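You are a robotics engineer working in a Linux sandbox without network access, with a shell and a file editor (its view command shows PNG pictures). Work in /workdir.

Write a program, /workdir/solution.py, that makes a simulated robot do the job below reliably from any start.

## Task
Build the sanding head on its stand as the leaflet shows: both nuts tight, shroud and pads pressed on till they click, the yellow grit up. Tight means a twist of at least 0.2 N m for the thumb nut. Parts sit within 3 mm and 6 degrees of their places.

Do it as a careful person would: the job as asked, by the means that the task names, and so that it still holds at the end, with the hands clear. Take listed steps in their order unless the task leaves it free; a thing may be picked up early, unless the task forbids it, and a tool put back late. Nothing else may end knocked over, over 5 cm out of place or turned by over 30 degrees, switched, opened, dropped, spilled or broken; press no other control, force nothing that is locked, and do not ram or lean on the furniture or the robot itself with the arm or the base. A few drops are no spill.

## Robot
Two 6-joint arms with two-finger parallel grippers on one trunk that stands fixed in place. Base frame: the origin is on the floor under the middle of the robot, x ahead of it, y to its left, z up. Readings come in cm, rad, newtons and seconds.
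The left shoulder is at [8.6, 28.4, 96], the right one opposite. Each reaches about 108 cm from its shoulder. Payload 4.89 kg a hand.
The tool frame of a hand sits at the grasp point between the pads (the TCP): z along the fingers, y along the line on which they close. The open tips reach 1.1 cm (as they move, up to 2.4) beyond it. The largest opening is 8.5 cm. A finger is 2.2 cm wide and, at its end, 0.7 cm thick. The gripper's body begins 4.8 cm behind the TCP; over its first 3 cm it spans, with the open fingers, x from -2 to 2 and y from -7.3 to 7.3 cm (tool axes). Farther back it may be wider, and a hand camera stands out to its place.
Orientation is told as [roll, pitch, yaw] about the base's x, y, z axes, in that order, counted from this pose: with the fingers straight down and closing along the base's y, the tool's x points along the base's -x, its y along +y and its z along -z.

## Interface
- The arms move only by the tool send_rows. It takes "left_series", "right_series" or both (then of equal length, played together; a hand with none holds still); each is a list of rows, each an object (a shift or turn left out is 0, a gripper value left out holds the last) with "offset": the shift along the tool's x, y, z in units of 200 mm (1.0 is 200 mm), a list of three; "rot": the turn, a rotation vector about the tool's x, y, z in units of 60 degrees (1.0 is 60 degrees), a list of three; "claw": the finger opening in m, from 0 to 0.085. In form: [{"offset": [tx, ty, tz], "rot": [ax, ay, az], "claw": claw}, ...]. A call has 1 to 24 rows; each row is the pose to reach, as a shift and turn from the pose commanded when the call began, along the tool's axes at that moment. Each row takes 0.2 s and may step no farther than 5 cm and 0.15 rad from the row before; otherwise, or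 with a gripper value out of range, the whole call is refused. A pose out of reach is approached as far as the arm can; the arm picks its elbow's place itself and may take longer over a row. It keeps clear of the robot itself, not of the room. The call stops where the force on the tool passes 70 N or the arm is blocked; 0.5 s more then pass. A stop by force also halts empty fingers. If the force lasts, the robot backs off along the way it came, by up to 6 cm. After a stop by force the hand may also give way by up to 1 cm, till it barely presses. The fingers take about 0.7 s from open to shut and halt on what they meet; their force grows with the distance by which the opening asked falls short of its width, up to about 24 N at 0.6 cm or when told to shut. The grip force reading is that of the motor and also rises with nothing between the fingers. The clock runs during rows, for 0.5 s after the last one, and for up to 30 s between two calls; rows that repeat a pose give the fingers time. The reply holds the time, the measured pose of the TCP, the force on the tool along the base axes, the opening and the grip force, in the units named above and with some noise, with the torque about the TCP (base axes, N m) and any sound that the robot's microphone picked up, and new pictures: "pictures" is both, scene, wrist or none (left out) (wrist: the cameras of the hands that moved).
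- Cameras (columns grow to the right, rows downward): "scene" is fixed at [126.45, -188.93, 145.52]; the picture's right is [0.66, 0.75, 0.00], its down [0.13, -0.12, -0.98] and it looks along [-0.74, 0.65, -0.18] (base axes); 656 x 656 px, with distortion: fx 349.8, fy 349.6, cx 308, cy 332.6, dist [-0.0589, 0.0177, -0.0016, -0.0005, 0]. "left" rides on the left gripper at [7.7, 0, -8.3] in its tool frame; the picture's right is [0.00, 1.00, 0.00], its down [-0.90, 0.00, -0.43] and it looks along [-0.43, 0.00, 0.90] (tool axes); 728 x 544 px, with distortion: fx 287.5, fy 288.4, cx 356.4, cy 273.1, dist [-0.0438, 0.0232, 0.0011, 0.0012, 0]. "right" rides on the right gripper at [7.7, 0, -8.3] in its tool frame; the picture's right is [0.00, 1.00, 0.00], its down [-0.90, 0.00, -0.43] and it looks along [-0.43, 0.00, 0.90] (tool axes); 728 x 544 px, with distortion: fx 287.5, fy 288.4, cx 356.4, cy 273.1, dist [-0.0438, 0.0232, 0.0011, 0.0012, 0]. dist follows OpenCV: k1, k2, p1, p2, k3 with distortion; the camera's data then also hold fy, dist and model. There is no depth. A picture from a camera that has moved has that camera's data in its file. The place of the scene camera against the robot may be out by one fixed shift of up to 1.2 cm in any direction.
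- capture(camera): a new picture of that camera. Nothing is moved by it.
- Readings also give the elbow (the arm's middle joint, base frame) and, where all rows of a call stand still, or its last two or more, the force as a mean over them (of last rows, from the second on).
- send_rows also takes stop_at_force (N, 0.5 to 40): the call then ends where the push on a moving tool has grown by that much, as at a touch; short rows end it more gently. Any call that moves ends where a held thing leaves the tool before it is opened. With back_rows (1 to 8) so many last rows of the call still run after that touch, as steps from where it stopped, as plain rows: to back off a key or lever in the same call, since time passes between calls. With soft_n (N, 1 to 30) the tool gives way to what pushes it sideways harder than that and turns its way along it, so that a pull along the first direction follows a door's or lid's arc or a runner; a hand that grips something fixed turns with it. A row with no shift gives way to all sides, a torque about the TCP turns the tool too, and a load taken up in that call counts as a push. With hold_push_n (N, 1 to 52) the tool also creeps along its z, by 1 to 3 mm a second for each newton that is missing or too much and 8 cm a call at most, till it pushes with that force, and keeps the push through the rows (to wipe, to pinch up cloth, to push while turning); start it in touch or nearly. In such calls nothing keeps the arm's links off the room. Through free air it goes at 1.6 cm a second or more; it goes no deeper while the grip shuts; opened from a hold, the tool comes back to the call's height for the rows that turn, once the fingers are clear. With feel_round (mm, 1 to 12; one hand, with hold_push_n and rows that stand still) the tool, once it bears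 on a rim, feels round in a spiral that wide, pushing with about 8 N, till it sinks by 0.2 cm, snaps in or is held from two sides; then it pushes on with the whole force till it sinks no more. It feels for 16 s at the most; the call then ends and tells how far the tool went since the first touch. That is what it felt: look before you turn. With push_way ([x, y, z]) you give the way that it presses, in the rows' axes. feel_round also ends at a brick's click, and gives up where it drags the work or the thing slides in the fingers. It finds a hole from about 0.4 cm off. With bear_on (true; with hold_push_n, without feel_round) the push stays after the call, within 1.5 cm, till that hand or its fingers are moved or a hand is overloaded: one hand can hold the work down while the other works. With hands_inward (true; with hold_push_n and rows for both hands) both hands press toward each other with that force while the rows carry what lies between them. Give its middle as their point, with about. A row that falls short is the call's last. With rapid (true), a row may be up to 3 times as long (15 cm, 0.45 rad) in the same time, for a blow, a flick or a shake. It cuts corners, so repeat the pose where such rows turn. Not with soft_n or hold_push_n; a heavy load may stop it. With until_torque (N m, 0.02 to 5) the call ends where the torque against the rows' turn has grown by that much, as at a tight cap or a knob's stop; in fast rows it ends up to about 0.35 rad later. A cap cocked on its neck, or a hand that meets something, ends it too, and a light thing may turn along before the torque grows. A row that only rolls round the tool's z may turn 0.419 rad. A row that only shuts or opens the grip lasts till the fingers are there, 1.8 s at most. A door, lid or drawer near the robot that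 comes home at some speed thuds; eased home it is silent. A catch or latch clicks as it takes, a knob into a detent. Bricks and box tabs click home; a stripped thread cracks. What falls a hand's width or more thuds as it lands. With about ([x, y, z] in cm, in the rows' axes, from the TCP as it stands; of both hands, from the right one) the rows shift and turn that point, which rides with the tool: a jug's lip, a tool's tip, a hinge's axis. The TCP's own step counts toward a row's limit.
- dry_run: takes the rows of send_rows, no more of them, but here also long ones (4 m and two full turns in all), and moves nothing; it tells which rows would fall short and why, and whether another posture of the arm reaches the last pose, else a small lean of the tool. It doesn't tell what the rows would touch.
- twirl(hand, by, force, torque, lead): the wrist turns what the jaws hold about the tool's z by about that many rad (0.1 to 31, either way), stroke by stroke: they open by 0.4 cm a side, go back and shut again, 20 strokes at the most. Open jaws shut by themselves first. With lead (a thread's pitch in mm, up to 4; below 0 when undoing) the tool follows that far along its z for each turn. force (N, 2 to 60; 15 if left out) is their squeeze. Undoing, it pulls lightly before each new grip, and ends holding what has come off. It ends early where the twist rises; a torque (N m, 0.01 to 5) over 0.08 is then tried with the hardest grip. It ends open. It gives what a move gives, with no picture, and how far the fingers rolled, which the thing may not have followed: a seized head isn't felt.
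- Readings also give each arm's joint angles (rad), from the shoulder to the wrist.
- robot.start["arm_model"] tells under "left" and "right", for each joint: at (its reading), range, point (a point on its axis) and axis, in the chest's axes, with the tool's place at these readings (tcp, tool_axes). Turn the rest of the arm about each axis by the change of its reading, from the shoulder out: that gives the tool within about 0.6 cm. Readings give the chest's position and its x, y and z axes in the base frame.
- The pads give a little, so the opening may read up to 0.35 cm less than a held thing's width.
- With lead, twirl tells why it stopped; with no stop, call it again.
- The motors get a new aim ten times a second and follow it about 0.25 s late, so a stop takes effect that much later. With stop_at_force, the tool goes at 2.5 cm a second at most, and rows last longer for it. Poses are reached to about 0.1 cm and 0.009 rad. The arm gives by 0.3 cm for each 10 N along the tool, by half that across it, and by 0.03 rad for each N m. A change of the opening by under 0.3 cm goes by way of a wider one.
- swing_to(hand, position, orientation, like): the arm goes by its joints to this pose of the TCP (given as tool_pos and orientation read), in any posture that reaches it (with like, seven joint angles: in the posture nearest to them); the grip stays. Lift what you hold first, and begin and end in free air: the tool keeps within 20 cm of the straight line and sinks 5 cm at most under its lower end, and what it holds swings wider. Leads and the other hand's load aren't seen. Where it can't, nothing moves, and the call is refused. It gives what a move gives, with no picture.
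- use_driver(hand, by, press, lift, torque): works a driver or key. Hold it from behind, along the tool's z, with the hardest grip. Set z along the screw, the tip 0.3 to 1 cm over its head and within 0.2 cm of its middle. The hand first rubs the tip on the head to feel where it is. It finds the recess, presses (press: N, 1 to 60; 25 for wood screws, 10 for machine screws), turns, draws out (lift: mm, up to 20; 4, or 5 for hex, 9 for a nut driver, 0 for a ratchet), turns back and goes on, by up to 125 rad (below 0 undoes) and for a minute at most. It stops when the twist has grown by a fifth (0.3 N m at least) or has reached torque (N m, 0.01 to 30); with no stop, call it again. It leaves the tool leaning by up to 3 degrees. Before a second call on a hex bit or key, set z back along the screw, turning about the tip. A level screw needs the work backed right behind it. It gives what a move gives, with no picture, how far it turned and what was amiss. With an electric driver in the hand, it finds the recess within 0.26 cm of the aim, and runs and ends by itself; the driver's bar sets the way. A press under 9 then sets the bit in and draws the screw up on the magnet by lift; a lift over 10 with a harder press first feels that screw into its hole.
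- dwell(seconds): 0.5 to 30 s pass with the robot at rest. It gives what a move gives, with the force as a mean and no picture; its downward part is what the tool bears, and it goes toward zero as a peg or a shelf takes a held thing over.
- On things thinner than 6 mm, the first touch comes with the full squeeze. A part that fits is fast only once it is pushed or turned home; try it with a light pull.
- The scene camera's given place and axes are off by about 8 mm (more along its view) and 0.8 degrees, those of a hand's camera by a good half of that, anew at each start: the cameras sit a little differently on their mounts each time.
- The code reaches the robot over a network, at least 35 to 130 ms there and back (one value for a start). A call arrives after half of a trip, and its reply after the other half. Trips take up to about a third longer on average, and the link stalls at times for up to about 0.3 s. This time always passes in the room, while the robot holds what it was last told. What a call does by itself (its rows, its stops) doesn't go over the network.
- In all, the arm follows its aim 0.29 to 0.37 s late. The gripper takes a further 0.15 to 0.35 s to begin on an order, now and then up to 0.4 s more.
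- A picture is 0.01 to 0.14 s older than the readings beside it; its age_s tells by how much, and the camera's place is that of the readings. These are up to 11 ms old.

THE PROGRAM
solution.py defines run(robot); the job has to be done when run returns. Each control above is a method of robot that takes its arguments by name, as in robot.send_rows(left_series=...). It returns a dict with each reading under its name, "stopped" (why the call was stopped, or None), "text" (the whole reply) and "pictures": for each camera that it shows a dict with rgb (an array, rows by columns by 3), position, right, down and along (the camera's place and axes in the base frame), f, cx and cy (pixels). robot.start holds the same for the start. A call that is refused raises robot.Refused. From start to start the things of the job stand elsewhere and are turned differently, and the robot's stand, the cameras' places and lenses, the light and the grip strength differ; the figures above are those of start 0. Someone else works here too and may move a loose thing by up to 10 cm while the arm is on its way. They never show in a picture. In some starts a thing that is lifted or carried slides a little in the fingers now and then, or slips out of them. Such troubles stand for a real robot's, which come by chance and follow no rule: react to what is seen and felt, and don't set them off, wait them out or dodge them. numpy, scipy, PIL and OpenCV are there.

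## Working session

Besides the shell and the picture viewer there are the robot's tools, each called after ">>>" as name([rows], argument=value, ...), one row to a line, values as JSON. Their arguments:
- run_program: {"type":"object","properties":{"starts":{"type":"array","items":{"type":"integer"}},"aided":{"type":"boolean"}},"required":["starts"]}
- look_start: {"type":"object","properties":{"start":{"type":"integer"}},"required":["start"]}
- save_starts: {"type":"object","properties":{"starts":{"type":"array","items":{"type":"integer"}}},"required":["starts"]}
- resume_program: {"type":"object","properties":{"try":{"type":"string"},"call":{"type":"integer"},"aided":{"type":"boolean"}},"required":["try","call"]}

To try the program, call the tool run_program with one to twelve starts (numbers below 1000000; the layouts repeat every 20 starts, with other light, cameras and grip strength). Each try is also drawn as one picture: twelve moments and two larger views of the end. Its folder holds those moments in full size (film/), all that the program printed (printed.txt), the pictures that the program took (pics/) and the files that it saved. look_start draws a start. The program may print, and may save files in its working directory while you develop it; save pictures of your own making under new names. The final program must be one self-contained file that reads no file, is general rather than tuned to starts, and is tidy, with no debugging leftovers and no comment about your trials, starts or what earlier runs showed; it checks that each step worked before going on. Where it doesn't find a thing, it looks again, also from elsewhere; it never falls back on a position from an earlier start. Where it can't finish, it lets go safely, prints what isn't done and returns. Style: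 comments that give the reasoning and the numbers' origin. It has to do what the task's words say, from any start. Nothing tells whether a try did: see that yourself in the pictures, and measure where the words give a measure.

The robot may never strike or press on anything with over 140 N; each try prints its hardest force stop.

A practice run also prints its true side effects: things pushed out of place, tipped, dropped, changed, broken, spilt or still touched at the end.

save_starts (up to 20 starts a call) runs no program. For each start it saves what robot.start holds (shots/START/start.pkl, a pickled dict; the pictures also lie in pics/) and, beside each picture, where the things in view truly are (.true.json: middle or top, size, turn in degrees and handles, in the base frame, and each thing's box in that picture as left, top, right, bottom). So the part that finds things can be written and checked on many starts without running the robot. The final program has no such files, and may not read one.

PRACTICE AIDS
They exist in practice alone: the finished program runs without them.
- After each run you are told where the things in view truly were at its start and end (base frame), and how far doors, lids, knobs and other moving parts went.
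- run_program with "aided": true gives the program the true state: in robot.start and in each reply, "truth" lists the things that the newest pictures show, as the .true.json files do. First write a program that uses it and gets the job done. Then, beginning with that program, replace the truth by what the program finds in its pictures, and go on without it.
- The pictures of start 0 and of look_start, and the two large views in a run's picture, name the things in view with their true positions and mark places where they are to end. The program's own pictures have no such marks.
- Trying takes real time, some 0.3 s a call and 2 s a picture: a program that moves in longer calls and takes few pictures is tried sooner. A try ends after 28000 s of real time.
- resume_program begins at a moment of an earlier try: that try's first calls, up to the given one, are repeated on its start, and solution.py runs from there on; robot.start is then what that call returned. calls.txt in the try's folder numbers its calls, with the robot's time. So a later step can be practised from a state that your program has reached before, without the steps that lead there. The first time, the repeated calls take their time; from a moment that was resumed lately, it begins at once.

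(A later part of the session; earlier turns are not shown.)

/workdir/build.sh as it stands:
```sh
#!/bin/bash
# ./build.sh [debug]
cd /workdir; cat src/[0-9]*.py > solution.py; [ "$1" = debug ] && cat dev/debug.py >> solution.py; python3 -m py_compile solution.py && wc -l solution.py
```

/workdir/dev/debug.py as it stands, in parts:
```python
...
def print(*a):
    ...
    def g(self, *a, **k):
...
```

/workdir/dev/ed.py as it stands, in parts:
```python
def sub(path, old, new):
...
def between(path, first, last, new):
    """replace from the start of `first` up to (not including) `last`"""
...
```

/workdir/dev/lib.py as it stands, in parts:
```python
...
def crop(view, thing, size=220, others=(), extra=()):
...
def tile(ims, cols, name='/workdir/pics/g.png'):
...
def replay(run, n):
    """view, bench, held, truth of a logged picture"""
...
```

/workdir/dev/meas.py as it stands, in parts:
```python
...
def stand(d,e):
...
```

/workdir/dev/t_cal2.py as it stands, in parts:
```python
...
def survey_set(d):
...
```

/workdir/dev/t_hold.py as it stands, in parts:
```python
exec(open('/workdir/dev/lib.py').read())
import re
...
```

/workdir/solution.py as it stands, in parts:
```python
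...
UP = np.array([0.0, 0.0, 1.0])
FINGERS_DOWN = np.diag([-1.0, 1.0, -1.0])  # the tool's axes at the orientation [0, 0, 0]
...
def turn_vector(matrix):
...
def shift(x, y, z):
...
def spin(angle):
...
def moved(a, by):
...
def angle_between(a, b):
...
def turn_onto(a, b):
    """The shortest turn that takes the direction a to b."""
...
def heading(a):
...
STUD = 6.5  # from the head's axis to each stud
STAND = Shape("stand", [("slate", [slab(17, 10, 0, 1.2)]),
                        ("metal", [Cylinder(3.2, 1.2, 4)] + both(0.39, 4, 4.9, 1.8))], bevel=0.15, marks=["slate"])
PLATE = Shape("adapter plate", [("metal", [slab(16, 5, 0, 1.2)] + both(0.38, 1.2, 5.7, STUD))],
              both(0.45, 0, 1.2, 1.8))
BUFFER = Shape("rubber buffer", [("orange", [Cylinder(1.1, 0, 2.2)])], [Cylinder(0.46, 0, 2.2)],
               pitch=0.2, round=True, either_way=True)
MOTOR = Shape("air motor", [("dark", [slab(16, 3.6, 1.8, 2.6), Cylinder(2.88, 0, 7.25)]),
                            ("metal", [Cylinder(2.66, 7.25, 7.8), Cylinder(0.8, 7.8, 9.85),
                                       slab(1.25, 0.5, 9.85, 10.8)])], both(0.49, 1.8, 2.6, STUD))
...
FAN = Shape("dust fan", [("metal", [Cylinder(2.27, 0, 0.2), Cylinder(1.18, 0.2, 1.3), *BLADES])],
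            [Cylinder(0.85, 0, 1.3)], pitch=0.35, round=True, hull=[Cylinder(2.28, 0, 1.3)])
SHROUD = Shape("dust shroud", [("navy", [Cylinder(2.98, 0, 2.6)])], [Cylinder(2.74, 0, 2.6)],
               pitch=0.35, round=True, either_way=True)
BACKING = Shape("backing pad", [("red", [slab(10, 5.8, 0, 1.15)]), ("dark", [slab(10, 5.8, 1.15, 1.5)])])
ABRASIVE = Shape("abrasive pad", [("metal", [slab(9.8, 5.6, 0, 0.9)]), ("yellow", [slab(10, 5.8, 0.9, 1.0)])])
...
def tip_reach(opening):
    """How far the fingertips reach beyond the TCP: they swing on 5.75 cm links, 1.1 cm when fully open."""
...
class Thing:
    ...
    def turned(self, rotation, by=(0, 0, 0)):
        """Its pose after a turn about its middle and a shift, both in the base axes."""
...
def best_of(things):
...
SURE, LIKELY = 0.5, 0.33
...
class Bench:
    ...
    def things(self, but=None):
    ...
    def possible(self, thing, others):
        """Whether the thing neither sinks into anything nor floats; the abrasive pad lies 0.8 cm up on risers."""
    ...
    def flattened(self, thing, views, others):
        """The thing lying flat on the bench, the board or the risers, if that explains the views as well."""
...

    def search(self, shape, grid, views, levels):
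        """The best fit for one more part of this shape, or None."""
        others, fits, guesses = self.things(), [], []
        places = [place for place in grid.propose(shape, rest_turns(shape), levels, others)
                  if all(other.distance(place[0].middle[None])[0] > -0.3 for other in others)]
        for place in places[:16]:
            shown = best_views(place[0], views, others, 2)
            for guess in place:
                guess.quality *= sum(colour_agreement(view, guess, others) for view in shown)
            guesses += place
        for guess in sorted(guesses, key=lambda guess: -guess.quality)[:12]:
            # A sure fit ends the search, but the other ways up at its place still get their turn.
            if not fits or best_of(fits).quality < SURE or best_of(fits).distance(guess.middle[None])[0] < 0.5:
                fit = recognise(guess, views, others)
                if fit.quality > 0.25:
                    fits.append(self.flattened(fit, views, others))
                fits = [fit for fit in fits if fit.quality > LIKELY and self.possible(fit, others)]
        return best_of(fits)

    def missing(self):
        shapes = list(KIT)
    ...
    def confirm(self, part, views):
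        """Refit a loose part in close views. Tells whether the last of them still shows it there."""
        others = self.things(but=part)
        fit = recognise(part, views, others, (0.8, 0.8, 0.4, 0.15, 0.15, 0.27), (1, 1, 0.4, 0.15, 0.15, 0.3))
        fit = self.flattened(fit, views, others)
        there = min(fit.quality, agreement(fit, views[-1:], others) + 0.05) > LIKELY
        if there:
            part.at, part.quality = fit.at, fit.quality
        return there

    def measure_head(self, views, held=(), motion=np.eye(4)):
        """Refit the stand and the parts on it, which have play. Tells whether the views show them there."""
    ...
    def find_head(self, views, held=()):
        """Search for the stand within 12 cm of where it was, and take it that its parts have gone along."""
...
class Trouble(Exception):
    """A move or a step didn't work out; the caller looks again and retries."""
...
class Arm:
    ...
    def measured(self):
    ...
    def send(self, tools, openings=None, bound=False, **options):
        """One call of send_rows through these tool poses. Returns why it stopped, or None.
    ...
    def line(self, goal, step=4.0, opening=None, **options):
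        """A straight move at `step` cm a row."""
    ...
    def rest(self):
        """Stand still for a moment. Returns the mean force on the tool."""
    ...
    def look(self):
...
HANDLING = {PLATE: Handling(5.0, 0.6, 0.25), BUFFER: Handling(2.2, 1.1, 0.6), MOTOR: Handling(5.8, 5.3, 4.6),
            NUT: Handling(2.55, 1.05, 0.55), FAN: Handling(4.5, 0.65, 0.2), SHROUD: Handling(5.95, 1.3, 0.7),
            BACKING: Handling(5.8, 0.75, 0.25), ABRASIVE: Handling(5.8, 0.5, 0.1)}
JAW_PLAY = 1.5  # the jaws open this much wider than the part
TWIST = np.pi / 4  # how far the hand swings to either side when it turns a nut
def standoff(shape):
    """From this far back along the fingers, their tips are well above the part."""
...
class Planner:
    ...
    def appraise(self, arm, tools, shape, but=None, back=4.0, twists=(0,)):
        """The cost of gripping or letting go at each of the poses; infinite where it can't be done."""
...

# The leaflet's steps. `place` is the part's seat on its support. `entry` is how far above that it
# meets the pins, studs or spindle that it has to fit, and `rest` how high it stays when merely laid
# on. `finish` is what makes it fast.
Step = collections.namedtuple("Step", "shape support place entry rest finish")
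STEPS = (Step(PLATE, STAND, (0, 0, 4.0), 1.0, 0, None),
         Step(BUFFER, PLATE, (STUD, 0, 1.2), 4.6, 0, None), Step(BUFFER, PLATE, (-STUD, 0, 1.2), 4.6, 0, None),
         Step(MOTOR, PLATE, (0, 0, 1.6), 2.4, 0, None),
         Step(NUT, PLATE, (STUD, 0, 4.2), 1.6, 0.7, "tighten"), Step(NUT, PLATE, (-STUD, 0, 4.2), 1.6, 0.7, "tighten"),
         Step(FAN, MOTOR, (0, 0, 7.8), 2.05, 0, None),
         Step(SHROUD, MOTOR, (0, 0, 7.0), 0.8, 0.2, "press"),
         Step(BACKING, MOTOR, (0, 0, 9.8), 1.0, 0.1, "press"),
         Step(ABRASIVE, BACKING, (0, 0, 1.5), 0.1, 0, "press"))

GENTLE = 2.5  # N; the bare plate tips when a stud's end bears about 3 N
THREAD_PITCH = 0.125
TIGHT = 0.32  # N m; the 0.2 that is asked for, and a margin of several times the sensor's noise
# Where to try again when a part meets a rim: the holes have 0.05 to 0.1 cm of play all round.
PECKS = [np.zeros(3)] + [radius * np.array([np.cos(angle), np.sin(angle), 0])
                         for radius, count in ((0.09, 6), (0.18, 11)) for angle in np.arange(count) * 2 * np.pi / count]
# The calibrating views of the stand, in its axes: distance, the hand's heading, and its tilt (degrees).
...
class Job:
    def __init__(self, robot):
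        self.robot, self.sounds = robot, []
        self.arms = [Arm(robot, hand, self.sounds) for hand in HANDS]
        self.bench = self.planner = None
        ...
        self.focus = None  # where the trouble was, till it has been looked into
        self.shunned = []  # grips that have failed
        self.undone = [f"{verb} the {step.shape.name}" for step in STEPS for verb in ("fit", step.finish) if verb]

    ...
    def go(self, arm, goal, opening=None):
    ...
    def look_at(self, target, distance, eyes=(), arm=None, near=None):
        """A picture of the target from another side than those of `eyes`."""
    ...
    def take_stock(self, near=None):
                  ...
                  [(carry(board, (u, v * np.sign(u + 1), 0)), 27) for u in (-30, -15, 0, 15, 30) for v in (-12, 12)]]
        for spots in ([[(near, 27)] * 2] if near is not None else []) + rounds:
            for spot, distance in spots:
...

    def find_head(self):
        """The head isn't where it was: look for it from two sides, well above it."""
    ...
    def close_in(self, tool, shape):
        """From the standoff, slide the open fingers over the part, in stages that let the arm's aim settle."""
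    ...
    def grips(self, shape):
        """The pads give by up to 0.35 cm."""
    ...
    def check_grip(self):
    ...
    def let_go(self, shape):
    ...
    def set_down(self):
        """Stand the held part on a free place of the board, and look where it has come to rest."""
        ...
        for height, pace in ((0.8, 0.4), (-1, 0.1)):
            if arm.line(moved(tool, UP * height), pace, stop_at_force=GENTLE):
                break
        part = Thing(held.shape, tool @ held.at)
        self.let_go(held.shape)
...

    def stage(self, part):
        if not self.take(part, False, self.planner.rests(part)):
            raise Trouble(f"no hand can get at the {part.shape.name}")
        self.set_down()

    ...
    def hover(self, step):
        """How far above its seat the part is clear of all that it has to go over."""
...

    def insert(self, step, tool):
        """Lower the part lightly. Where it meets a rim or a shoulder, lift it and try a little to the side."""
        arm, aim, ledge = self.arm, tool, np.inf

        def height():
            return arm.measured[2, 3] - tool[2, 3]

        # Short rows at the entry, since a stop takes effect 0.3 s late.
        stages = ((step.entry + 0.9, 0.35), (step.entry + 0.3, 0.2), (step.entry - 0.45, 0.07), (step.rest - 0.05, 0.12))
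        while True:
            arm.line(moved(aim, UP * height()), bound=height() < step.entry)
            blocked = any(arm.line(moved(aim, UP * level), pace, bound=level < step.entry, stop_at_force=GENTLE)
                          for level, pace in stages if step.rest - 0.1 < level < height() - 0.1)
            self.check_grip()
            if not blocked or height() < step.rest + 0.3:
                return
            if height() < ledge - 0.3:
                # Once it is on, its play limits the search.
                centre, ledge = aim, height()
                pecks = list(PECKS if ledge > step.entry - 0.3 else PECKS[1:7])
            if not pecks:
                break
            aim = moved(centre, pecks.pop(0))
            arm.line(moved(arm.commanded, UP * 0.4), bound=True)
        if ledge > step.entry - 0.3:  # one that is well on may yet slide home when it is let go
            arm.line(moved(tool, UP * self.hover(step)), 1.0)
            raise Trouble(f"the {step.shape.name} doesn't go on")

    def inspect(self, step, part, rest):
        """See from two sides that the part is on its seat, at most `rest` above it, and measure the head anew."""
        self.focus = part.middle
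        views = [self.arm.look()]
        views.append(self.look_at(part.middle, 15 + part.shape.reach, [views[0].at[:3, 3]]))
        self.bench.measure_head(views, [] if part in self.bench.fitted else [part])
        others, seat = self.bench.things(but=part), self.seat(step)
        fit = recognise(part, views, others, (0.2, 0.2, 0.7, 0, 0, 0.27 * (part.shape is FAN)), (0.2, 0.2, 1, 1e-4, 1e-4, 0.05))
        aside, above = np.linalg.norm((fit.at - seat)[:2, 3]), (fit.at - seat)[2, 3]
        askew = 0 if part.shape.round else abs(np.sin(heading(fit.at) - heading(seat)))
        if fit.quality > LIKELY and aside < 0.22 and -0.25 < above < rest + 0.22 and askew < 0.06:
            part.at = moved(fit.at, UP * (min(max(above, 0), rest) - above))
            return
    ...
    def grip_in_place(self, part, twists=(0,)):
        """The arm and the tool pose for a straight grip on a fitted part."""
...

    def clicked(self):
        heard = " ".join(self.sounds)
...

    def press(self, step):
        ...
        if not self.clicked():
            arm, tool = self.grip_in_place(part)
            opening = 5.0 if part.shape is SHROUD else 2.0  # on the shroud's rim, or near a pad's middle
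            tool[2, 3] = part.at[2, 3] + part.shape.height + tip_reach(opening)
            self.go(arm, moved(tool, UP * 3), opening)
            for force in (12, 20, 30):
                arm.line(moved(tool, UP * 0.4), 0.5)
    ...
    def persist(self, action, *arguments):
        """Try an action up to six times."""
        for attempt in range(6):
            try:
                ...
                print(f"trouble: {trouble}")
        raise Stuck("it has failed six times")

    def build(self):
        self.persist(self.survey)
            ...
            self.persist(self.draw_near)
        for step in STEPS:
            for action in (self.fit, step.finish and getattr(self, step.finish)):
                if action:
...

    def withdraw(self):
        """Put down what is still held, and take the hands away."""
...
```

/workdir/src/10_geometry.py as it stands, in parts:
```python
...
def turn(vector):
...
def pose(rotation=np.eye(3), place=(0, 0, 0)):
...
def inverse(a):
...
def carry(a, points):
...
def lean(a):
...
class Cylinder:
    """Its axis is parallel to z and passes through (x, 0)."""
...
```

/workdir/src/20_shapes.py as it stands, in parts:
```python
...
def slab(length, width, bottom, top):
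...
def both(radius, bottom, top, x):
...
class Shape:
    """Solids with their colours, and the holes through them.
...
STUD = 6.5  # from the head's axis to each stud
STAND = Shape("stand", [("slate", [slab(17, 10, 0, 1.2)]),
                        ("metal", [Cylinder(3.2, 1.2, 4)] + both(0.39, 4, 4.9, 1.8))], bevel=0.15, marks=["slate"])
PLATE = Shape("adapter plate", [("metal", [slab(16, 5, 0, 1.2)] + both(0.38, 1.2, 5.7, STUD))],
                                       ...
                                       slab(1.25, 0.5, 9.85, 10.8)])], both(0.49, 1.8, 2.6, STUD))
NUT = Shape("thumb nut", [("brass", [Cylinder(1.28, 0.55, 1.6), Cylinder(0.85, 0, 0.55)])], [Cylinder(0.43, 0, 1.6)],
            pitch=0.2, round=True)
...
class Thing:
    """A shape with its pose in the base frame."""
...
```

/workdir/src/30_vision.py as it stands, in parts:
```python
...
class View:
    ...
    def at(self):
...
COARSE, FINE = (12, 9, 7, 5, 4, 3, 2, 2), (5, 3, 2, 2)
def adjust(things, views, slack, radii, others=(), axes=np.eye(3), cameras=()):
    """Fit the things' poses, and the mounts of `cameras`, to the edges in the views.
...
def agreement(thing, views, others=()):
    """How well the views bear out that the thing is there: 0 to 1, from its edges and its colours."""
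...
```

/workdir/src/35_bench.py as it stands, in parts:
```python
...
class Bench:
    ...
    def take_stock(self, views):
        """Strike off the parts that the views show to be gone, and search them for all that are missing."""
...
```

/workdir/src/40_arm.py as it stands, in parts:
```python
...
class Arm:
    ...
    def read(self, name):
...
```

```bash
cd /workdir && cat > /tmp/e.py <<'EOF'
exec(open('/workdir/dev/ed.py').read())
sub(S, '''STAND = Shape("stand", [("slate", [slab(17, 10, 0, 1.2)]),
                        ("metal", [Cylinder(3.2, 1.2, 4)] + both(0.39, 4, 4.9, 1.8))], bevel=0.15, marks=["slate"])''',
'''STAND = Shape("stand", [("slate", [slab(17, 10, 0, 1.15)]),
                        ("metal", [Cylinder(3.18, 1.15, 3.95)] + both(0.39, 3.95, 5.0, 1.8))], bevel=0.3, marks=["slate"])''')
EOF
python3 /tmp/e.py
cat > /tmp/t.py <<'EOF'
exec(open('/workdir/dev/t_cal2.py').read().split("if __name__")[0])
for d in ['/workdir/runs/'+x for x in ('012_start6','012_start12','013_start0','013_start2')]:
    cams,V,B=survey_set(d); cl=list(cams.values()); up=(3,3,3,1e-4,1e-4,.5); out=[]
    far=[v for v in V if np.linalg.norm(v.at[:3,3]-B.stand.middle)>33]
    s,=adjust([B.stand],far,up,COARSE,cameras=cl)
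    s,=adjust([s],V,up,(14,12,10,8,6,5,4,3,3,2,2,2),cameras=cl); z0=s.at[2,3]-75.2; c0=cams['left'].correction.copy(); a=agreement(s,V)
    parts=[p for p in B.loose]
    f=adjust([s,*parts],V,[up]+[(1,1,1,.02,.02,.1)]*len(parts),(4,3,2,2),[B.leaflet],cameras=cl)
    print(d[-8:],'z %.3f -> %.3f'%(z0,f[0].at[2,3]-75.2),'agree %.3f'%a,c0,cams['left'].correction, [round(p.at[2,3],2) for p in f[1:]])
EOF
python3 /tmp/t.py; ls runs/013_start2/v*.pkl | tail -14
```

```text
2_start6 z -0.006 -> 0.017 agree 0.765 [-0.659 -0.114  0.183 -0.008  0.009  0.003] [-0.612 -0.01   0.218 -0.004  0.008  0.002] [np.float64(75.99), np.float64(75.12), np.float64(73.96), np.float64(73.99), np.float64(75.15), np.float64(75.15), np.float64(75.18), np.float64(75.17), np.float64(75.1), np.float64(75.2)]
_start12 z -0.012 -> 0.016 agree 0.763 [-0.372  0.086 -0.49   0.001 -0.002 -0.002] [-0.359  0.136 -0.524  0.002 -0.002 -0.003] [np.float64(75.98), np.float64(75.13), np.float64(73.98), np.float64(75.12), np.float64(75.18), np.float64(75.13), np.float64(75.19), np.float64(75.17), np.float64(75.25), np.float64(75.25)]
3_start0 z -0.022 -> -0.019 agree 0.789 [ 0.146 -0.031  0.756  0.003 -0.009 -0.   ] [ 0.143  0.004  0.755  0.004 -0.009 -0.   ] [np.float64(75.93), np.float64(74.65), np.float64(73.91), np.float64(73.96), np.float64(75.15), np.float64(75.13), np.float64(73.94), np.float64(75.14), np.float64(75.05), np.float64(75.18)]
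3_start2 z -0.049 -> -0.044 agree 0.789 [ 0.213  0.354  0.088  0.003  0.004 -0.004] [ 0.223  0.384  0.079  0.003  0.004 -0.004] [np.float64(75.94), np.float64(75.07), np.float64(75.11), np.float64(73.92), np.float64(75.08), np.float64(73.91), np.float64(74.64), np.float64(75.09), np.float64(75.05), np.float64(73.96)]
runs/013_start2/v055.pkl
runs/013_start2/v056.pkl
runs/013_start2/v057.pkl
runs/013_start2/v058.pkl
runs/013_start2/v059.pkl
runs/013_start2/v060.pkl
runs/013_start2/v061.pkl
runs/013_start2/v062.pkl
runs/013_start2/v063.pkl
runs/013_start2/v064.pkl
runs/013_start2/v065.pkl
runs/013_start2/v066.pkl
runs/013_start2/v067.pkl
runs/013_start2/v068.pkl
```

```bash
cd /workdir && cat > /tmp/t.py <<'EOF'
exec(open('/workdir/dev/lib.py').read())
R=[replay('013_start2',n) for n in (57,58,59,60)]
B=R[0][1]; print([t for t in R[1][3] if t['name']=='thumb nut'])
print([(p.shape.name) for p in B.loose])
_r=recognise
def recognise(g,*a,**k):
    f=_r(g,*a,**k); print('  lean %.0f -> %.0f'%(np.degrees(lean(g.at)),np.degrees(lean(f.at))),f.middle,'q %.2f'%f.quality); return f
B.take_stock([r[0] for r in R[:2]])
print([(p.middle,np.degrees(lean(p.at))) for p in B.loose if p.shape is NUT])
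EOF
python3 /tmp/t.py
```

```text
[{'name': 'thumb nut', 'centre': [66.2, -29.9, 74.8], 'size': [2.6, 2.5, 1.6], 'yaw': 75.0, 'tilt': 0, 'foot_top_z': [74.0, 75.6]}, {'name': 'thumb nut', 'centre': [70.5, -9.9, 84.2], 'size': [2.6, 2.5, 1.6], 'yaw': 93.0, 'tilt': 0, 'foot_top_z': [83.4, 85.0]}]
['abrasive pad', 'dust shroud', 'thumb nut', 'backing pad', 'dust fan']
[(array([ 66.156, -29.788,  74.646]), np.float64(0.00011633586246099752))]
```

```bash
cd /workdir && cat > /tmp/t.py <<'EOF'
exec(open('/workdir/dev/lib.py').read())
for n in range(53,69):
    v,B,h,tr=replay('013_start2',n); print(n,[(p.middle,round(np.degrees(lean(p.at)))) for p in B.loose if p.shape is NUT],h is not None,[t['centre'] for t in tr if t['name']=='thumb nut'], v.at[:3,3])
EOF
python3 /tmp/t.py; grep -n "hold\|head\|confirm" runs/013_start2/log.txt | tail -5 | cut -c1-150
```

```text
53 [(array([ 66.194, -29.784,  74.742]), 1)] False [[66.3, -29.8, 74.8], [70.7, -9.8, 84.4]] [ 71.971 -17.384 109.392]
54 [(array([ 66.194, -29.784,  74.742]), 1)] False [[66.3, -29.8, 74.8], [70.5, -9.9, 84.2]] [ 66.279 -15.491  98.312]
55 [(array([ 66.194, -29.784,  74.742]), 1)] False [[66.3, -29.8, 74.8], [70.5, -9.9, 84.2]] [72.573 -8.632 99.914]
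56 [(array([ 66.194, -29.784,  74.742]), 1)] False [[66.3, -29.8, 74.8], [70.5, -9.9, 84.2]] [ 68.385 -29.848  91.129]
57 [(array([ 66.156, -29.788,  74.646]), 0)] False [[66.3, -29.8, 74.8], [70.5, -9.9, 84.2]] [ 59.343 -27.891  88.674]
58 [] True [[66.2, -29.9, 74.8], [70.5, -9.9, 84.2]] [ 59.562 -28.06   84.073]
59 [] False [[65.7, -14.3, 76.0], [70.5, -9.9, 84.2]] [52.615 -8.785 96.974]
60 [] False [[65.7, -14.3, 76.0], [70.5, -9.9, 84.2]] [57.01  13.051 94.8  ]
61 [(array([ 65.699, -14.565,  76.016]), 66)] False [[65.7, -14.3, 76.0], [70.5, -9.9, 84.2]] [ 67.212  -6.909 100.649]
62 [(array([ 65.699, -14.565,  76.016]), 66)] False [[65.7, -14.3, 76.0], [70.5, -9.9, 84.2]] [ 61.792 -19.801 101.073]
63 [(array([ 65.699, -14.565,  76.016]), 66)] False [[65.7, -14.3, 76.0], [70.5, -9.9, 84.2]] [ 61.782 -19.918 100.983]
64 [(array([ 65.699, -14.565,  76.016]), 66)] False [[65.7, -14.3, 76.0], [70.5, -9.9, 84.2]] [ 61.075  -7.18  100.292]
65 [(array([ 65.699, -14.565,  76.016]), 66)] False [[65.7, -14.3, 76.0], [70.5, -9.9, 84.2]] [ 61.091  -6.917 100.338]
66 [(array([ 65.699, -14.565,  76.016]), 66)] False [[65.7, -14.3, 76.0], [70.5, -9.9, 84.2]] [ 61.731 -19.876 101.122]
67 [(array([ 65.699, -14.565,  76.016]), 66)] False [[65.7, -14.3, 76.0], [70.5, -9.9, 84.2]] [ 61.811 -19.826 101.042]
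68 [(array([ 65.699, -14.565,  76.016]), 66)] False [[65.7, -14.3, 76.0], [70.5, -9.9, 84.2]] [ 61.176  -6.854 100.313]
233: 681.7   56   head True [50, 51] stand [-0.07 -0.01 -0.2 ] | plate [-0.09  0.05 -0.2 ] | motor [-0.17  0.07 -0.15]
395: 937.3   58   head True [54, 55] stand [-0.07  0.02 -0.2 ] | plate [-0.1   0.02 -0.2 ] | motor [-0.16  0.02 -0.15]
401: 940.8   59   confirm thumb nut True 0.70 [56] ERR [-0.14  0.01 -0.15] tilt 0.0/0 yaw 82.3/75.0
403: 942.9   59   confirm thumb nut True 0.62 [56, 57] ERR [-0.1  -0.   -0.15] tilt 0.0/0 yaw 59.9/75.0
405: 950.6   60   hold 58 thumb nut False q 0.69 mid [-0.   -0.01  2.12] axis [-0.15 -0.25] free [ 0.01  0.   -0.01] [-0.29 -0.35] ERR [ 0.07  0.01 -0
```

```bash
cd /workdir && cat > /tmp/t.py <<'EOF'
exec(open('/workdir/dev/lib.py').read())
R=[replay('013_start2',n) for n in (59,60,61,62)]
B=R[0][1]; print([t for t in R[1][3] if t['name']=='thumb nut'])
_r=recognise
def recognise(g,*a,**k):
    f=_r(g,*a,**k); print('  lean %.0f -> %.0f'%(np.degrees(lean(g.at)),np.degrees(lean(f.at))),g.middle,f.middle,'q %.2f'%f.quality); return f
for k in (2,3,4):
    B.loose=[p for p in B.loose if p.shape is not NUT]
    B.take_stock([r[0] for r in R[:k]])
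    print([(p.middle,np.degrees(lean(p.at))) for p in B.loose if p.shape is NUT], carry(inverse(B.stand.at),B.loose[-1].middle))
T=[Thing(NUT,pose(np.eye(3),(65.7,-14.3,75.2))),Thing(NUT,pose(turn([np.pi,0,0]),(65.7,-14.3,76.8)))]
for t in T: print(_r(t,[r[0] for r in R[:2]],B.head).quality)
tile([crop(r[0],T[0],300) for r in R],4)
EOF
python3 /tmp/t.py
```

```text
[{'name': 'thumb nut', 'centre': [65.7, -14.3, 76.0], 'size': [2.6, 2.5, 1.6], 'yaw': 89.0, 'tilt': 0, 'foot_top_z': [75.2, 76.8]}, {'name': 'thumb nut', 'centre': [70.5, -9.9, 84.2], 'size': [2.6, 2.5, 1.6], 'yaw': 93.0, 'tilt': 0, 'foot_top_z': [83.4, 85.0]}]
  lean 45 -> 28 [ 66.244 -14.727  75.047] [ 66.275 -14.65   75.219] q 0.40
  lean 0 -> 3 [ 66.244 -14.727  74.547] [ 66.475 -14.726  74.578] q 0.55
  lean 0 -> 0 [ 66.475 -14.726  74.646] [ 66.398 -14.695  74.646] q 0.58
  lean 45 -> 50 [ 64.841 -13.998  77.047] [ 65.411 -14.202  75.97 ] q 0.40
  lean 90 -> 98 [ 66.244 -14.727  75.047] [ 65.847 -14.096  75.808] q 0.29
  lean 180 -> 178 [ 66.951 -14.737  74.547] [ 65.843 -14.438  76.104] q 0.55
  lean 180 -> 180 [ 65.843 -14.438  75.846] [ 65.999 -14.511  75.846] q 0.48
  lean 45 -> 50 [ 65.2   -13.65   77.047] [ 65.428 -14.059  76.122] q 0.36
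  lean 180 -> 164 [ 65.2   -13.65   77.047] [ 65.639 -14.365  76.23 ] q 0.43
  lean 180 -> 180 [ 65.639 -14.365  75.846] [ 65.631 -14.378  75.846] q 0.22
  lean 45 -> 36 [ 66.603 -14.378  75.047] [ 67.351 -15.074  73.965] q 0.39
  lean 90 -> 87 [ 66.603 -14.378  75.047] [ 66.532 -14.405  75.029] q 0.22
  lean 0 -> 1 [ 65.2   -13.65   77.047] [ 65.603 -14.334  75.915] q 0.69
  lean 0 -> 0 [ 65.603 -14.334  75.846] [ 65.652 -14.364  75.846] q 0.68
[(array([ 65.652, -14.364,  75.846]), np.float64(0.00011518036199985902))] [ 6.327 -6.673  0.799]
  lean 180 -> 175 [ 65.896 -14.368  76.047] [ 65.63  -14.315  76.45 ] q 0.47
  lean 180 -> 180 [ 65.63  -14.315  75.846] [ 65.59  -14.441  75.846] q 0.29
  lean 45 -> 34 [ 65.896 -14.368  76.047] [ 65.575 -14.37   76.18 ] q 0.39
  lean 45 -> 48 [ 65.896 -14.368  76.047] [ 65.449 -14.334  75.88 ] q 0.42
  lean 90 -> 86 [ 65.896 -14.368  75.047] [ 65.317 -14.259  76.236] q 0.40
  lean 0 -> 1 [ 65.548 -14.009  76.047] [ 65.607 -14.343  75.907] q 0.69
  lean 0 -> 0 [ 65.607 -14.343  75.846] [ 65.637 -14.368  75.847] q 0.69
  lean 90 -> 67 [ 65.896 -14.368  75.047] [ 65.712 -14.586  76.043] q 0.53
[(array([ 65.637, -14.368,  75.847]), np.float64(0.00011583351926061236))] [ 6.32  -6.686  0.799]
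  lean 45 -> 2 [ 65.896 -14.368  76.047] [ 65.579 -14.314  75.946] q 0.73
  lean 0 -> 0 [ 65.579 -14.314  75.846] [ 65.624 -14.343  75.847] q 0.70
  lean 180 -> 148 [ 65.896 -14.368  76.047] [ 65.659 -14.214  76.436] q 0.51
  lean 45 -> 33 [ 65.896 -14.368  76.047] [ 65.477 -14.344  76.392] q 0.42
  lean 90 -> 69 [ 65.896 -14.368  76.547] [ 65.689 -14.55   76.149] q 0.51
  lean 0 -> 1 [ 65.548 -14.009  76.047] [ 65.588 -14.328  75.934] q 0.73
  lean 0 -> 0 [ 65.588 -14.328  75.846] [ 65.625 -14.343  75.847] q 0.71
  lean 90 -> 87 [ 65.896 -14.368  75.047] [ 65.249 -14.2    76.392] q 0.41
[(array([ 65.625, -14.343,  75.847]), np.float64(0.00011483493580598127))] [ 6.293 -6.678  0.799]
0.6884940179243183
0.43462671558515076
```

View /workdir/pics/g.png

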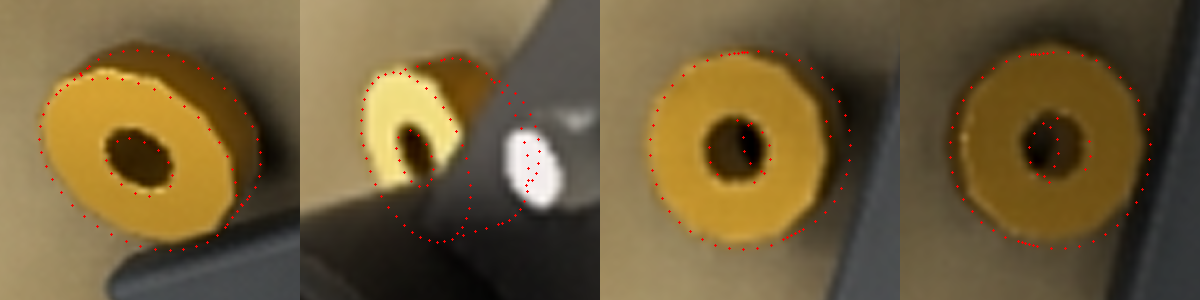

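```bash
cd /workdir && cat > /tmp/e.py <<'EOF'
exec(open('/workdir/dev/ed.py').read())
sub(B, '''    def search(self, shape, grid, views, levels):''', '''    def reconsidered(self, thing, views, others):
        """A round part has much the same outline every way up, so standing on either end gets a try too."""
        fits = [thing]
        for way in (UP, -UP)[:thing.shape.round * (1 if thing.shape.either_way else 2)]:
            if angle_between(thing.at[:3, 2], way) > 0.5:
                guess = Thing(thing.shape, thing.turned(turn_onto(thing.at[:3, 2], way)))
                fits.append(self.flattened(recognise(guess, views, others), views, others))
        return best_of(fit for fit in fits if fit is thing or self.possible(fit, others))

    def search(self, shape, grid, views, levels):''')
sub(B, '''        return best_of(fits)

    def missing''', '''        return self.reconsidered(best_of(fits), views, others) if fits else None

    def missing''')
sub(B, '''        fit = self.flattened(fit, views, others)
        there =''', '''        fit = self.flattened(fit, views, others)
        if len(views) > 1:
            fit = self.reconsidered(fit, views, others)
        there =''')

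between(J, '# The leaflet\'s steps.', '# Where to try again', '''# The leaflet's steps. `place` is the part's seat on its support. `entry` is how far above that it
# meets the pins, studs or spindle that it has to fit, and `rest` how high it stays when merely laid
# on. `push` (N) is what its support bears: the bare plate tips under about 3 N on a stud's end, and
# under 8 N with the motor on it. `finish` is what makes the part fast.
Step = collections.namedtuple("Step", "shape support place entry rest push finish")
STEPS = (Step(PLATE, STAND, (0, 0, 4.0), 1.0, 0, 8, None),
         *(Step(BUFFER, PLATE, (x, 0, 1.2), 4.5, 0, 2.5, None) for x in (STUD, -STUD)),
         Step(MOTOR, PLATE, (0, 0, 1.6), 2.3, 0, 4, None),
         *(Step(NUT, PLATE, (x, 0, 4.2), 1.5, 0.7, 4, "tighten") for x in (STUD, -STUD)),
         Step(FAN, MOTOR, (0, 0, 7.8), 2.05, 0, 4, None),
         Step(SHROUD, MOTOR, (0, 0, 7.0), 0.8, 0.2, 6, "press"),
         Step(BACKING, MOTOR, (0, 0, 9.8), 1.0, 0.1, 6, "press"),
         Step(ABRASIVE, BACKING, (0, 0, 1.5), 0.1, 0, 3, "press"))

THREAD_PITCH = 0.125
TIGHT = 0.2  # N m, as asked
TORQUE_NOISE = 0.02
''')
sub(J, "stop_at_force=GENTLE):\n                break\n        part = Thing", "stop_at_force=4):\n                break\n        part = Thing")
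sub(J, '''        for spots in ([[(near, 27)] * 2] if near is not None else []) + rounds:''', '''        for spots in ([[(near, 25)] * 3] if near is not None else []) + rounds:''')
sub(J, '''            raise Trouble(f"no hand can get at the {part.shape.name}")
        self.set_down()''', '''            self.bench.loose.remove(part)  # its pose may have been misread, so it is searched for afresh
            raise Trouble(f"no hand can get at the {part.shape.name}")
        self.set_down()''')
between(J, '    def insert(self, step, tool):', '    def clicked(self):', '''    def insert(self, step, tool):
        """Lower the part lightly. Where it meets a rim or a shoulder, lift it and try a little to the side."""
        arm, aim, ledge = self.arm, tool, np.inf

        def height():
            return arm.measured[2, 3] - tool[2, 3]

        # Short rows at the entry, since a stop takes effect 0.3 s late.
        stages = ((step.entry + 0.9, 0.35), (step.entry + 0.25, 0.2), (step.entry - 0.55, 0.07), (step.rest - 0.05, 0.12))
        while True:
            arm.line(moved(aim, UP * height()), bound=height() < step.entry)
            blocked = any(arm.line(moved(aim, UP * level), pace, bound=level < step.entry, stop_at_force=step.push)
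                          for level, pace in stages if step.rest - 0.1 < level < height() - 0.1)
            self.check_grip()
            if not blocked or height() < step.rest + 0.3:
                return
            if height() < ledge - 0.08:
                # The ends are chamfered, so a lower stop is nearer the mark. Once it is on, its play limits the search.
                centre, ledge = moved(tool, (arm.measured - tool)[:3, 3] * (1, 1, 0)), height()
                pecks = list(PECKS if ledge > step.entry - 0.5 else PECKS[:6])
            if not pecks:
                break
            aim = moved(centre, pecks.pop(0))
            arm.line(moved(arm.commanded, UP * 0.6), bound=True)
        if ledge > step.entry - 0.5:  # one that is well on may yet slide home when it is let go
            arm.line(moved(tool, UP * self.hover(step)), 1.0)
            raise Trouble(f"the {step.shape.name} doesn't go on")

    def inspect(self, step, part, rest):
        """See from two sides that the part is on its seat, at most `rest` above it, and measure the head anew."""
        self.focus = part.middle
        views = [self.arm.look()]
        views.append(self.look_at(part.middle, 15 + part.shape.reach, [views[0].at[:3, 3]]))
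        self.bench.measure_head(views, [] if part in self.bench.fitted else [part])
        others, seat = self.bench.things(but=part), self.seat(step)
        fit = recognise(part, views, others, (0.2, 0.2, 0.7, 0, 0, 0.27 * (part.shape is FAN)), (0.2, 0.2, 1, 1e-4, 1e-4, 0.05))
        aside, above = np.linalg.norm((fit.at - seat)[:2, 3]), (fit.at - seat)[2, 3]
        askew = 0 if part.shape.round else abs(np.sin(heading(fit.at) - heading(seat)))
        if fit.quality > LIKELY and aside < 0.28 and -0.25 < above < rest + 0.22 and askew < 0.07:
            part.at = moved(fit.at, UP * (min(max(above, 0), rest) - above))
            return
        if part in self.bench.fitted:
            if fit.quality > LIKELY:
                raise Trouble(f"the {part.shape.name} stands {above:.2f} cm high and {aside:.2f} cm aside")
            self.bench.fitted.remove(part)
        fit = recognise(part, views, others)
        if fit.quality > LIKELY:
            self.bench.loose.append(fit)
        raise Trouble(f"the {part.shape.name} isn't on its seat")

    def come_over(self, part, tool_at, opening, twists=(0,)):
        """Bring a hand over the fitted part, its pads closing across the head, and check the head's place from there.

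        `tool_at` is the height of the TCP over the part's foot. Returns the tool's pose for that.
        """
        def tools():
            return np.array([pose(self.bench.stand.at[:3, :3] @ turn(UP * yaw) @ FINGERS_DOWN, part.at[:3, 3] + UP * tool_at)
                             for yaw in (0, np.pi)])

        for _ in range(2):
            cost, arm, i = min(((cost + 0.8 * (arm is not self.arm), arm, i) for arm in self.arms for i, cost in enumerate(
                self.planner.appraise(arm, tools(), part.shape, part, standoff(part.shape), twists))), key=lambda o: o[0])
            if cost == np.inf:
                raise Trouble(f"no hand can get at the {part.shape.name}")
            self.go(arm, moved(tools()[i], UP * standoff(part.shape)), opening)
            if self.bench.measure_head([arm.look()]):
                return tools()[i]
            self.find_head()
        raise Trouble("the head isn't where it was")

    def tighten(self, step):
        """Run the nut down in quarter turns till it is tight.

        The plate merely lies on the stand, so the hand corrects its place only while it is open.
        """
        nut, (width, _, tips) = self.bench.fitted[-1], HANDLING[NUT]
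        tool = self.come_over(nut, tips + tip_reach(width), width + JAW_PLAY, (0, -TWIST, TWIST))
        self.close_in(tool, NUT)
        arm, lowest = self.arm, tool[2, 3] - (nut.at - self.seat(step))[2, 3]
        advance, torques = THREAD_PITCH * TWIST / np.pi, []
        for _ in range(40):  # the thread takes about 23 strokes
            angle = turn_vector(inverse(tool) @ arm.commanded)[2]
            back = [tool @ spin(turned) for turned in np.linspace(angle, -TWIST, 6)]
            arm.send([arm.commanded] + back + back[-1:], width + 0.8)
            start = arm.commanded
            rows = [start @ shift(0, 0, advance * part) @ spin(2 * TWIST * part) for part in np.linspace(0, 1, 9)]
            seated = arm.send(rows, 0, bound=True, until_torque=TIGHT)
            if not self.grips(NUT):
                break
            if seated:
                torques.append(self.twist_up())
                # The pads slip at 0.3 to 0.4 N m on the nut's flats, but at little over 0.2 on its corners.
                if max(torques) > TIGHT + 4 * TORQUE_NOISE or sum(torque > TIGHT + TORQUE_NOISE for torque in torques) > 2:
                    self.let_go(NUT)
                    self.inspect(step, nut, 0)
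                    print(f"nut twisted to {max(torques):.2f} N m")
                    return
            tool[:2, 3] += 0.005 * np.clip(arm.read("force")[:2], -4, 4)  # towards the stud's axis
            tool[2, 3] = max(tool[2, 3] - advance, lowest)
        self.let_go(NUT)
        self.inspect(step, nut, step.rest)
        raise Trouble("the nut doesn't get tight")

    def twist_up(self):
        """Turn on in steps of a degree till the nut is well tight or the pads slip. Returns the torque read at rest."""
        arm, torques = self.arm, []
        narrowest = arm.opening
        while len(torques) < 10 and arm.opening < narrowest + 0.07:
            arm.send([arm.commanded @ spin(0.02)] * 2, bound=True)
            torques.append(arm.read("wrist_torque")[2])
            narrowest = min(narrowest, arm.opening)
            if torques[-1] > TIGHT + 5 * TORQUE_NOISE or len(torques) > 4 and max(torques) < 0.12:
                break
        return max(torques)

''')
sub(J, '''PECKS = [np.zeros(3)] + [radius * np.array([np.cos(angle), np.sin(angle), 0])
                         for radius, count in ((0.09, 6), (0.18, 11)) for angle in np.arange(count) * 2 * np.pi / count]''',
'''PECKS = [radius * np.array([np.cos(angle), np.sin(angle), 0])
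         for radius, count in ((0.1, 6), (0.2, 11)) for angle in np.arange(count) * 2 * np.pi / count]''')
between(J, '''            arm, tool = self.grip_in_place(part)
''', '''            for force in (12''', '''            opening = 5.0 if part.shape is SHROUD else 2.0  # on the shroud's rim, or near a pad's middle
            tool, arm = self.come_over(part, part.shape.height + tip_reach(opening), opening), self.arm
''')
between(J, '''        for step in STEPS:
            for action in''', '''    def withdraw''', '''        for index, step in enumerate(STEPS):
            self.persist(self.complete, index, step)
            print("done:", self.undone.pop(0))

''')
sub(J, '''    def build(self):''', '''    def complete(self, index, step):
        if len(self.bench.fitted) == index:
            self.fit(step)
        if step.finish:
            getattr(self, step.finish)(step)

    def build(self):''')
sub(J, '''        self.undone = [f"{verb} the {step.shape.name}" for step in STEPS for verb in ("fit", step.finish) if verb]''',
'''        self.undone = [f"fit {'and ' + step.finish + ' ' if step.finish else ''}the {step.shape.name}" for step in STEPS]''')
sub(J, '"""Try an action up to six times."""\n        for attempt in range(6):', '"""Try an action up to eight times."""\n        for attempt in range(8):')
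sub(J, 'it has failed six times', 'it has failed eight times')
EOF
python3 /tmp/e.py && ./build.sh debug && grep -n "grip_in_place\|GENTLE" solution.py
```

```text
1957 solution.py
```

>>> run_program(starts=[6,12,0,2], aided=true)

```text
start 6: the program ran to its end; ended at 993 s after 557 calls; force stops 0; side effects: none; picture: runs/014_start6/film.png
truly, at the start (base frame, cm): adapter plate middle [48.4, 19.4, 78.1], turned 45.0 degrees; air motor middle [40.8, 28.6, 80.6], turned 51.0 degrees; rubber buffer middle [42.1, -0.8, 75.1], turned 28.0 degrees; rubber buffer middle [64.8, -17.5, 75.1], turned 62.0 degrees; dust fan middle [76.8, 4.2, 75.8], turned -11.0 degrees; thumb nut middle [66.5, 17.2, 76.0], turned -144.0 degrees; thumb nut middle [62.0, 23.3, 76.0], turned -166.0 degrees; dust shroud middle [85.1, -1.3, 76.5], turned 9.0 degrees; backing pad middle [73.5, -5.7, 75.9], turned -45.0 degrees; abrasive pad middle [67.5, -11.7, 76.5], turned -45.0 degrees; leaflet middle [71.6, 37.1, 87.3], turned -53.0 degrees; wrist stand middle [59.0, 8.8, 77.7], turned -45.0 degrees; sanding head kit board middle [59.0, 8.8, 75.0], turned -45.0 degrees
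truly, at the end (base frame, cm): adapter plate middle [59.1, 8.8, 82.1], turned -46.0 degrees; air motor middle [59.1, 8.9, 86.2], turned -46.0 degrees; rubber buffer middle [63.6, 4.0, 81.5], turned 68.0 degrees; thumb nut middle [63.6, 4.1, 84.2], turned -80.0 degrees; dust shroud middle [85.1, -1.4, 76.5], turned 9.0 degrees; backing pad middle [73.6, -5.7, 75.9], turned -45.0 degrees; abrasive pad middle [67.5, -11.7, 76.5], turned -45.0 degrees; leaflet middle [71.6, 37.1, 87.3], turned -53.0 degrees
truly, parts that move: sander head turns from 0 (shut) to 70 (open) degrees: -0 at the start, -0 to -0 on the way, -0 at the end; forearm link turns from 0 (shut) to 90 (open) degrees: -0 at the start, -0 to -0 on the way, -0 at the end
508 nut twisted to 0.31 N m
714 nut twisted to 0.34 N m
753 trouble: the dust shroud isn't where it was
764 trouble: the dust shroud isn't where it was
814 trouble: the dust shroud isn't where it was
825 trouble: the dust shroud isn't where it was
874 trouble: the dust shroud isn't where it was
924 trouble: the dust shroud isn't where it was
974 trouble: the dust shroud isn't where it was
985 trouble: the dust shroud isn't where it was
985 Giving up: it has failed eight times. Not done: fit and press the dust shroud, fit and press the backing pad, fit and press the abrasive pad.
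END undone 3 clock 993 cpu 93 calls 410 pics 147

start 12: the program ran to its end; ended at 901 s after 504 calls; force stops 0; side effects: head abrasive is still touched; picture: runs/014_start12/film.png
truly, at the start (base frame, cm): adapter plate middle [48.4, 19.4, 78.1], turned 45.0 degrees; air motor middle [33.9, 24.3, 80.6], turned 60.0 degrees; rubber buffer middle [75.1, 4.2, 76.3], turned -5.0 degrees; rubber buffer middle [63.6, -16.1, 75.1], turned 135.0 degrees; dust fan middle [68.9, 12.4, 75.8], turned 65.0 degrees; thumb nut middle [47.4, 2.9, 76.0], turned 51.0 degrees; thumb nut middle [63.9, 18.8, 76.0], turned -151.0 degrees; dust shroud middle [86.0, -3.1, 76.5], turned -102.0 degrees; backing pad middle [54.5, -2.2, 75.9], turned 137.0 degrees; abrasive pad middle [67.5, -11.7, 76.5], turned -45.0 degrees; wrist stand middle [59.0, 8.8, 77.7], turned -45.0 degrees; leaflet middle [85.1, 24.9, 87.3], turned -49.0 degrees; sanding head kit board middle [59.0, 8.8, 75.0], turned -45.0 degrees
truly, at the end (base frame, cm): adapter plate middle [59.1, 8.8, 82.1], turned -47.0 degrees; air motor middle [59.1, 8.8, 86.2], turned -46.0 degrees; rubber buffer middle [63.6, 4.1, 81.5], turned -5.0 degrees; dust fan middle [59.2, 8.8, 89.2], turned 58.0 degrees; thumb nut middle [54.6, 13.5, 84.2], turned 38.0 degrees; thumb nut middle [63.5, 4.1, 84.2], turned -83.0 degrees; dust shroud middle [59.1, 8.8, 89.1], turned -90.0 degrees; backing pad middle [59.1, 8.8, 91.3], turned 133.0 degrees; abrasive pad middle [37.9, -52.0, 106.5], turned 0.0 degrees
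473 nut twisted to 0.29 N m
476 trouble: no hand can get at the thumb nut
722 nut twisted to 0.28 N m
766 trouble: the dust shroud isn't where it was
881 trouble: the abrasive pad can't be fitted as it is held
883 trouble: there is no room to set the abrasive pad down
886 trouble: there is no room to set the abrasive pad down
888 trouble: there is no room to set the abrasive pad down
890 trouble: there is no room to set the abrasive pad down
891 trouble: there is no room to set the abrasive pad down
893 trouble: there is no room to set the abrasive pad down
895 trouble: there is no room to set the abrasive pad down
895 Giving up: it has failed eight times. Not done: fit and press the abrasive pad.
END undone 1 clock 900 cpu 71 calls 409 pics 95

start 0: the program ran to its end; ended at 1009 s after 551 calls; force stops 0; side effects: none; picture: runs/014_start0/film.png
truly, at the start (base frame, cm): adapter plate middle [48.7, 21.1, 78.1], turned 26.0 degrees; air motor middle [43.8, 38.8, 79.4], turned 74.0 degrees; rubber buffer middle [61.8, -11.6, 75.1], turned 118.0 degrees; rubber buffer middle [41.9, 7.3, 75.1], turned -92.0 degrees; dust fan middle [78.5, 11.6, 75.8], turned -11.0 degrees; thumb nut middle [60.9, 25.2, 76.0], turned -64.0 degrees; thumb nut middle [48.4, 9.5, 76.0], turned -73.0 degrees; dust shroud middle [88.6, -5.1, 76.1], turned 139.0 degrees; backing pad middle [77.1, -2.1, 75.9], turned -45.0 degrees; abrasive pad middle [71.1, -8.1, 76.5], turned -45.0 degrees; leaflet middle [80.6, 35.4, 87.3], turned -47.0 degrees; wrist stand middle [62.6, 12.4, 77.7], turned -45.0 degrees; sanding head kit board middle [62.6, 12.4, 75.0], turned -45.0 degrees
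truly, at the end (base frame, cm): adapter plate middle [62.6, 12.4, 82.1], turned -46.0 degrees; air motor middle [62.6, 12.4, 86.2], turned -47.0 degrees; rubber buffer middle [67.1, 7.6, 81.5], turned 134.0 degrees; thumb nut middle [67.1, 7.7, 84.2], turned 15.0 degrees; thumb nut middle [58.1, 17.1, 84.2], turned -83.0 degrees; dust shroud middle [62.6, 12.4, 89.1], turned -162.0 degrees; backing pad middle [62.6, 12.4, 91.3], turned -47.0 degrees; abrasive pad middle [62.6, 12.4, 92.6], turned -47.0 degrees
truly, parts that move: sander head turns from 0 (shut) to 70 (open) degrees: -0 at the start, -0 to -0 on the way, -0 at the end
600 nut twisted to 0.32 N m
825 nut twisted to 0.32 N m
863 trouble: the dust shroud isn't where it was
874 trouble: the dust shroud isn't where it was
END undone 0 clock 1009 cpu 77 calls 453 pics 98

start 2: the program ran to its end; ended at 927 s after 493 calls; force stops 0; side effects: none; picture: runs/014_start2/film.png
truly, at the start (base frame, cm): adapter plate middle [50.4, 8.4, 78.1], turned 30.0 degrees; air motor middle [39.5, 13.7, 79.9], turned 53.0 degrees; rubber buffer middle [43.4, -4.2, 75.1], turned -175.0 degrees; rubber buffer middle [50.1, 18.6, 76.3], turned 149.0 degrees; dust fan middle [59.1, -22.6, 74.6], turned 150.0 degrees; thumb nut middle [66.3, -29.8, 74.8], turned 75.0 degrees; thumb nut middle [79.6, -9.9, 76.0], turned 120.0 degrees; dust shroud middle [85.1, -17.8, 76.5], turned 156.0 degrees; backing pad middle [75.1, 1.7, 75.9], turned -49.0 degrees; abrasive pad middle [74.6, -25.8, 76.5], turned -45.0 degrees; leaflet middle [79.8, 20.2, 87.3], turned -42.0 degrees; wrist stand middle [66.1, -5.3, 77.7], turned -45.0 degrees; sanding head kit board middle [66.1, -5.3, 75.0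], turned -45.0 degrees
truly, at the end (base frame, cm): adapter plate middle [66.1, -5.3, 82.1], turned -47.0 degrees; air motor middle [66.1, -5.3, 86.2], turned -47.0 degrees; rubber buffer middle [70.6, -10.1, 81.5], turned -154.0 degrees; rubber buffer middle [61.7, -0.6, 81.5], turned 141.0 degrees; dust fan middle [66.0, -5.3, 89.2], turned 163.0 degrees; thumb nut middle [70.6, -10.0, 84.2], turned 82.0 degrees; thumb nut middle [61.6, -0.6, 84.2], turned 111.0 degrees; dust shroud middle [66.1, -5.3, 89.1], turned 158.0 degrees; backing pad middle [80.4, 6.2, 76.6], turned -42.0 degrees; abrasive pad middle [74.6, -25.8, 76.5], turned -45.0 degrees
truly, parts that move: sander head turns from 0 (shut) to 70 (open) degrees: -0 at the start, -0 to -0 on the way, -0 at the end; forearm link turns from 0 (shut) to 90 (open) degrees: -0 at the start, -0 to -0 on the way, -0 at the end
114 trouble: the rubber buffer isn't where it was
476 nut twisted to 0.31 N m
736 nut twisted to 0.28 N m
775 trouble: the dust shroud isn't where it was
848 trouble: the right hand didn't arrive: stopped in row 8 (right hand): the held thing left the tool; the commanded pose is now the measured one
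854 trouble: no hand can get at the backing pad
863 trouble: no hand can get at the backing pad
874 trouble: no hand can get at the backing pad
884 trouble: no hand can get at the backing pad
894 trouble: no hand can get at the backing pad
907 trouble: no hand can get at the backing pad
917 trouble: no hand can get at the backing pad
917 Giving up: it has failed eight times. Not done: fit and press the backing pad, fit and press the abrasive pad.
END undone 2 clock 927 cpu 99 calls 386 pics 107
```

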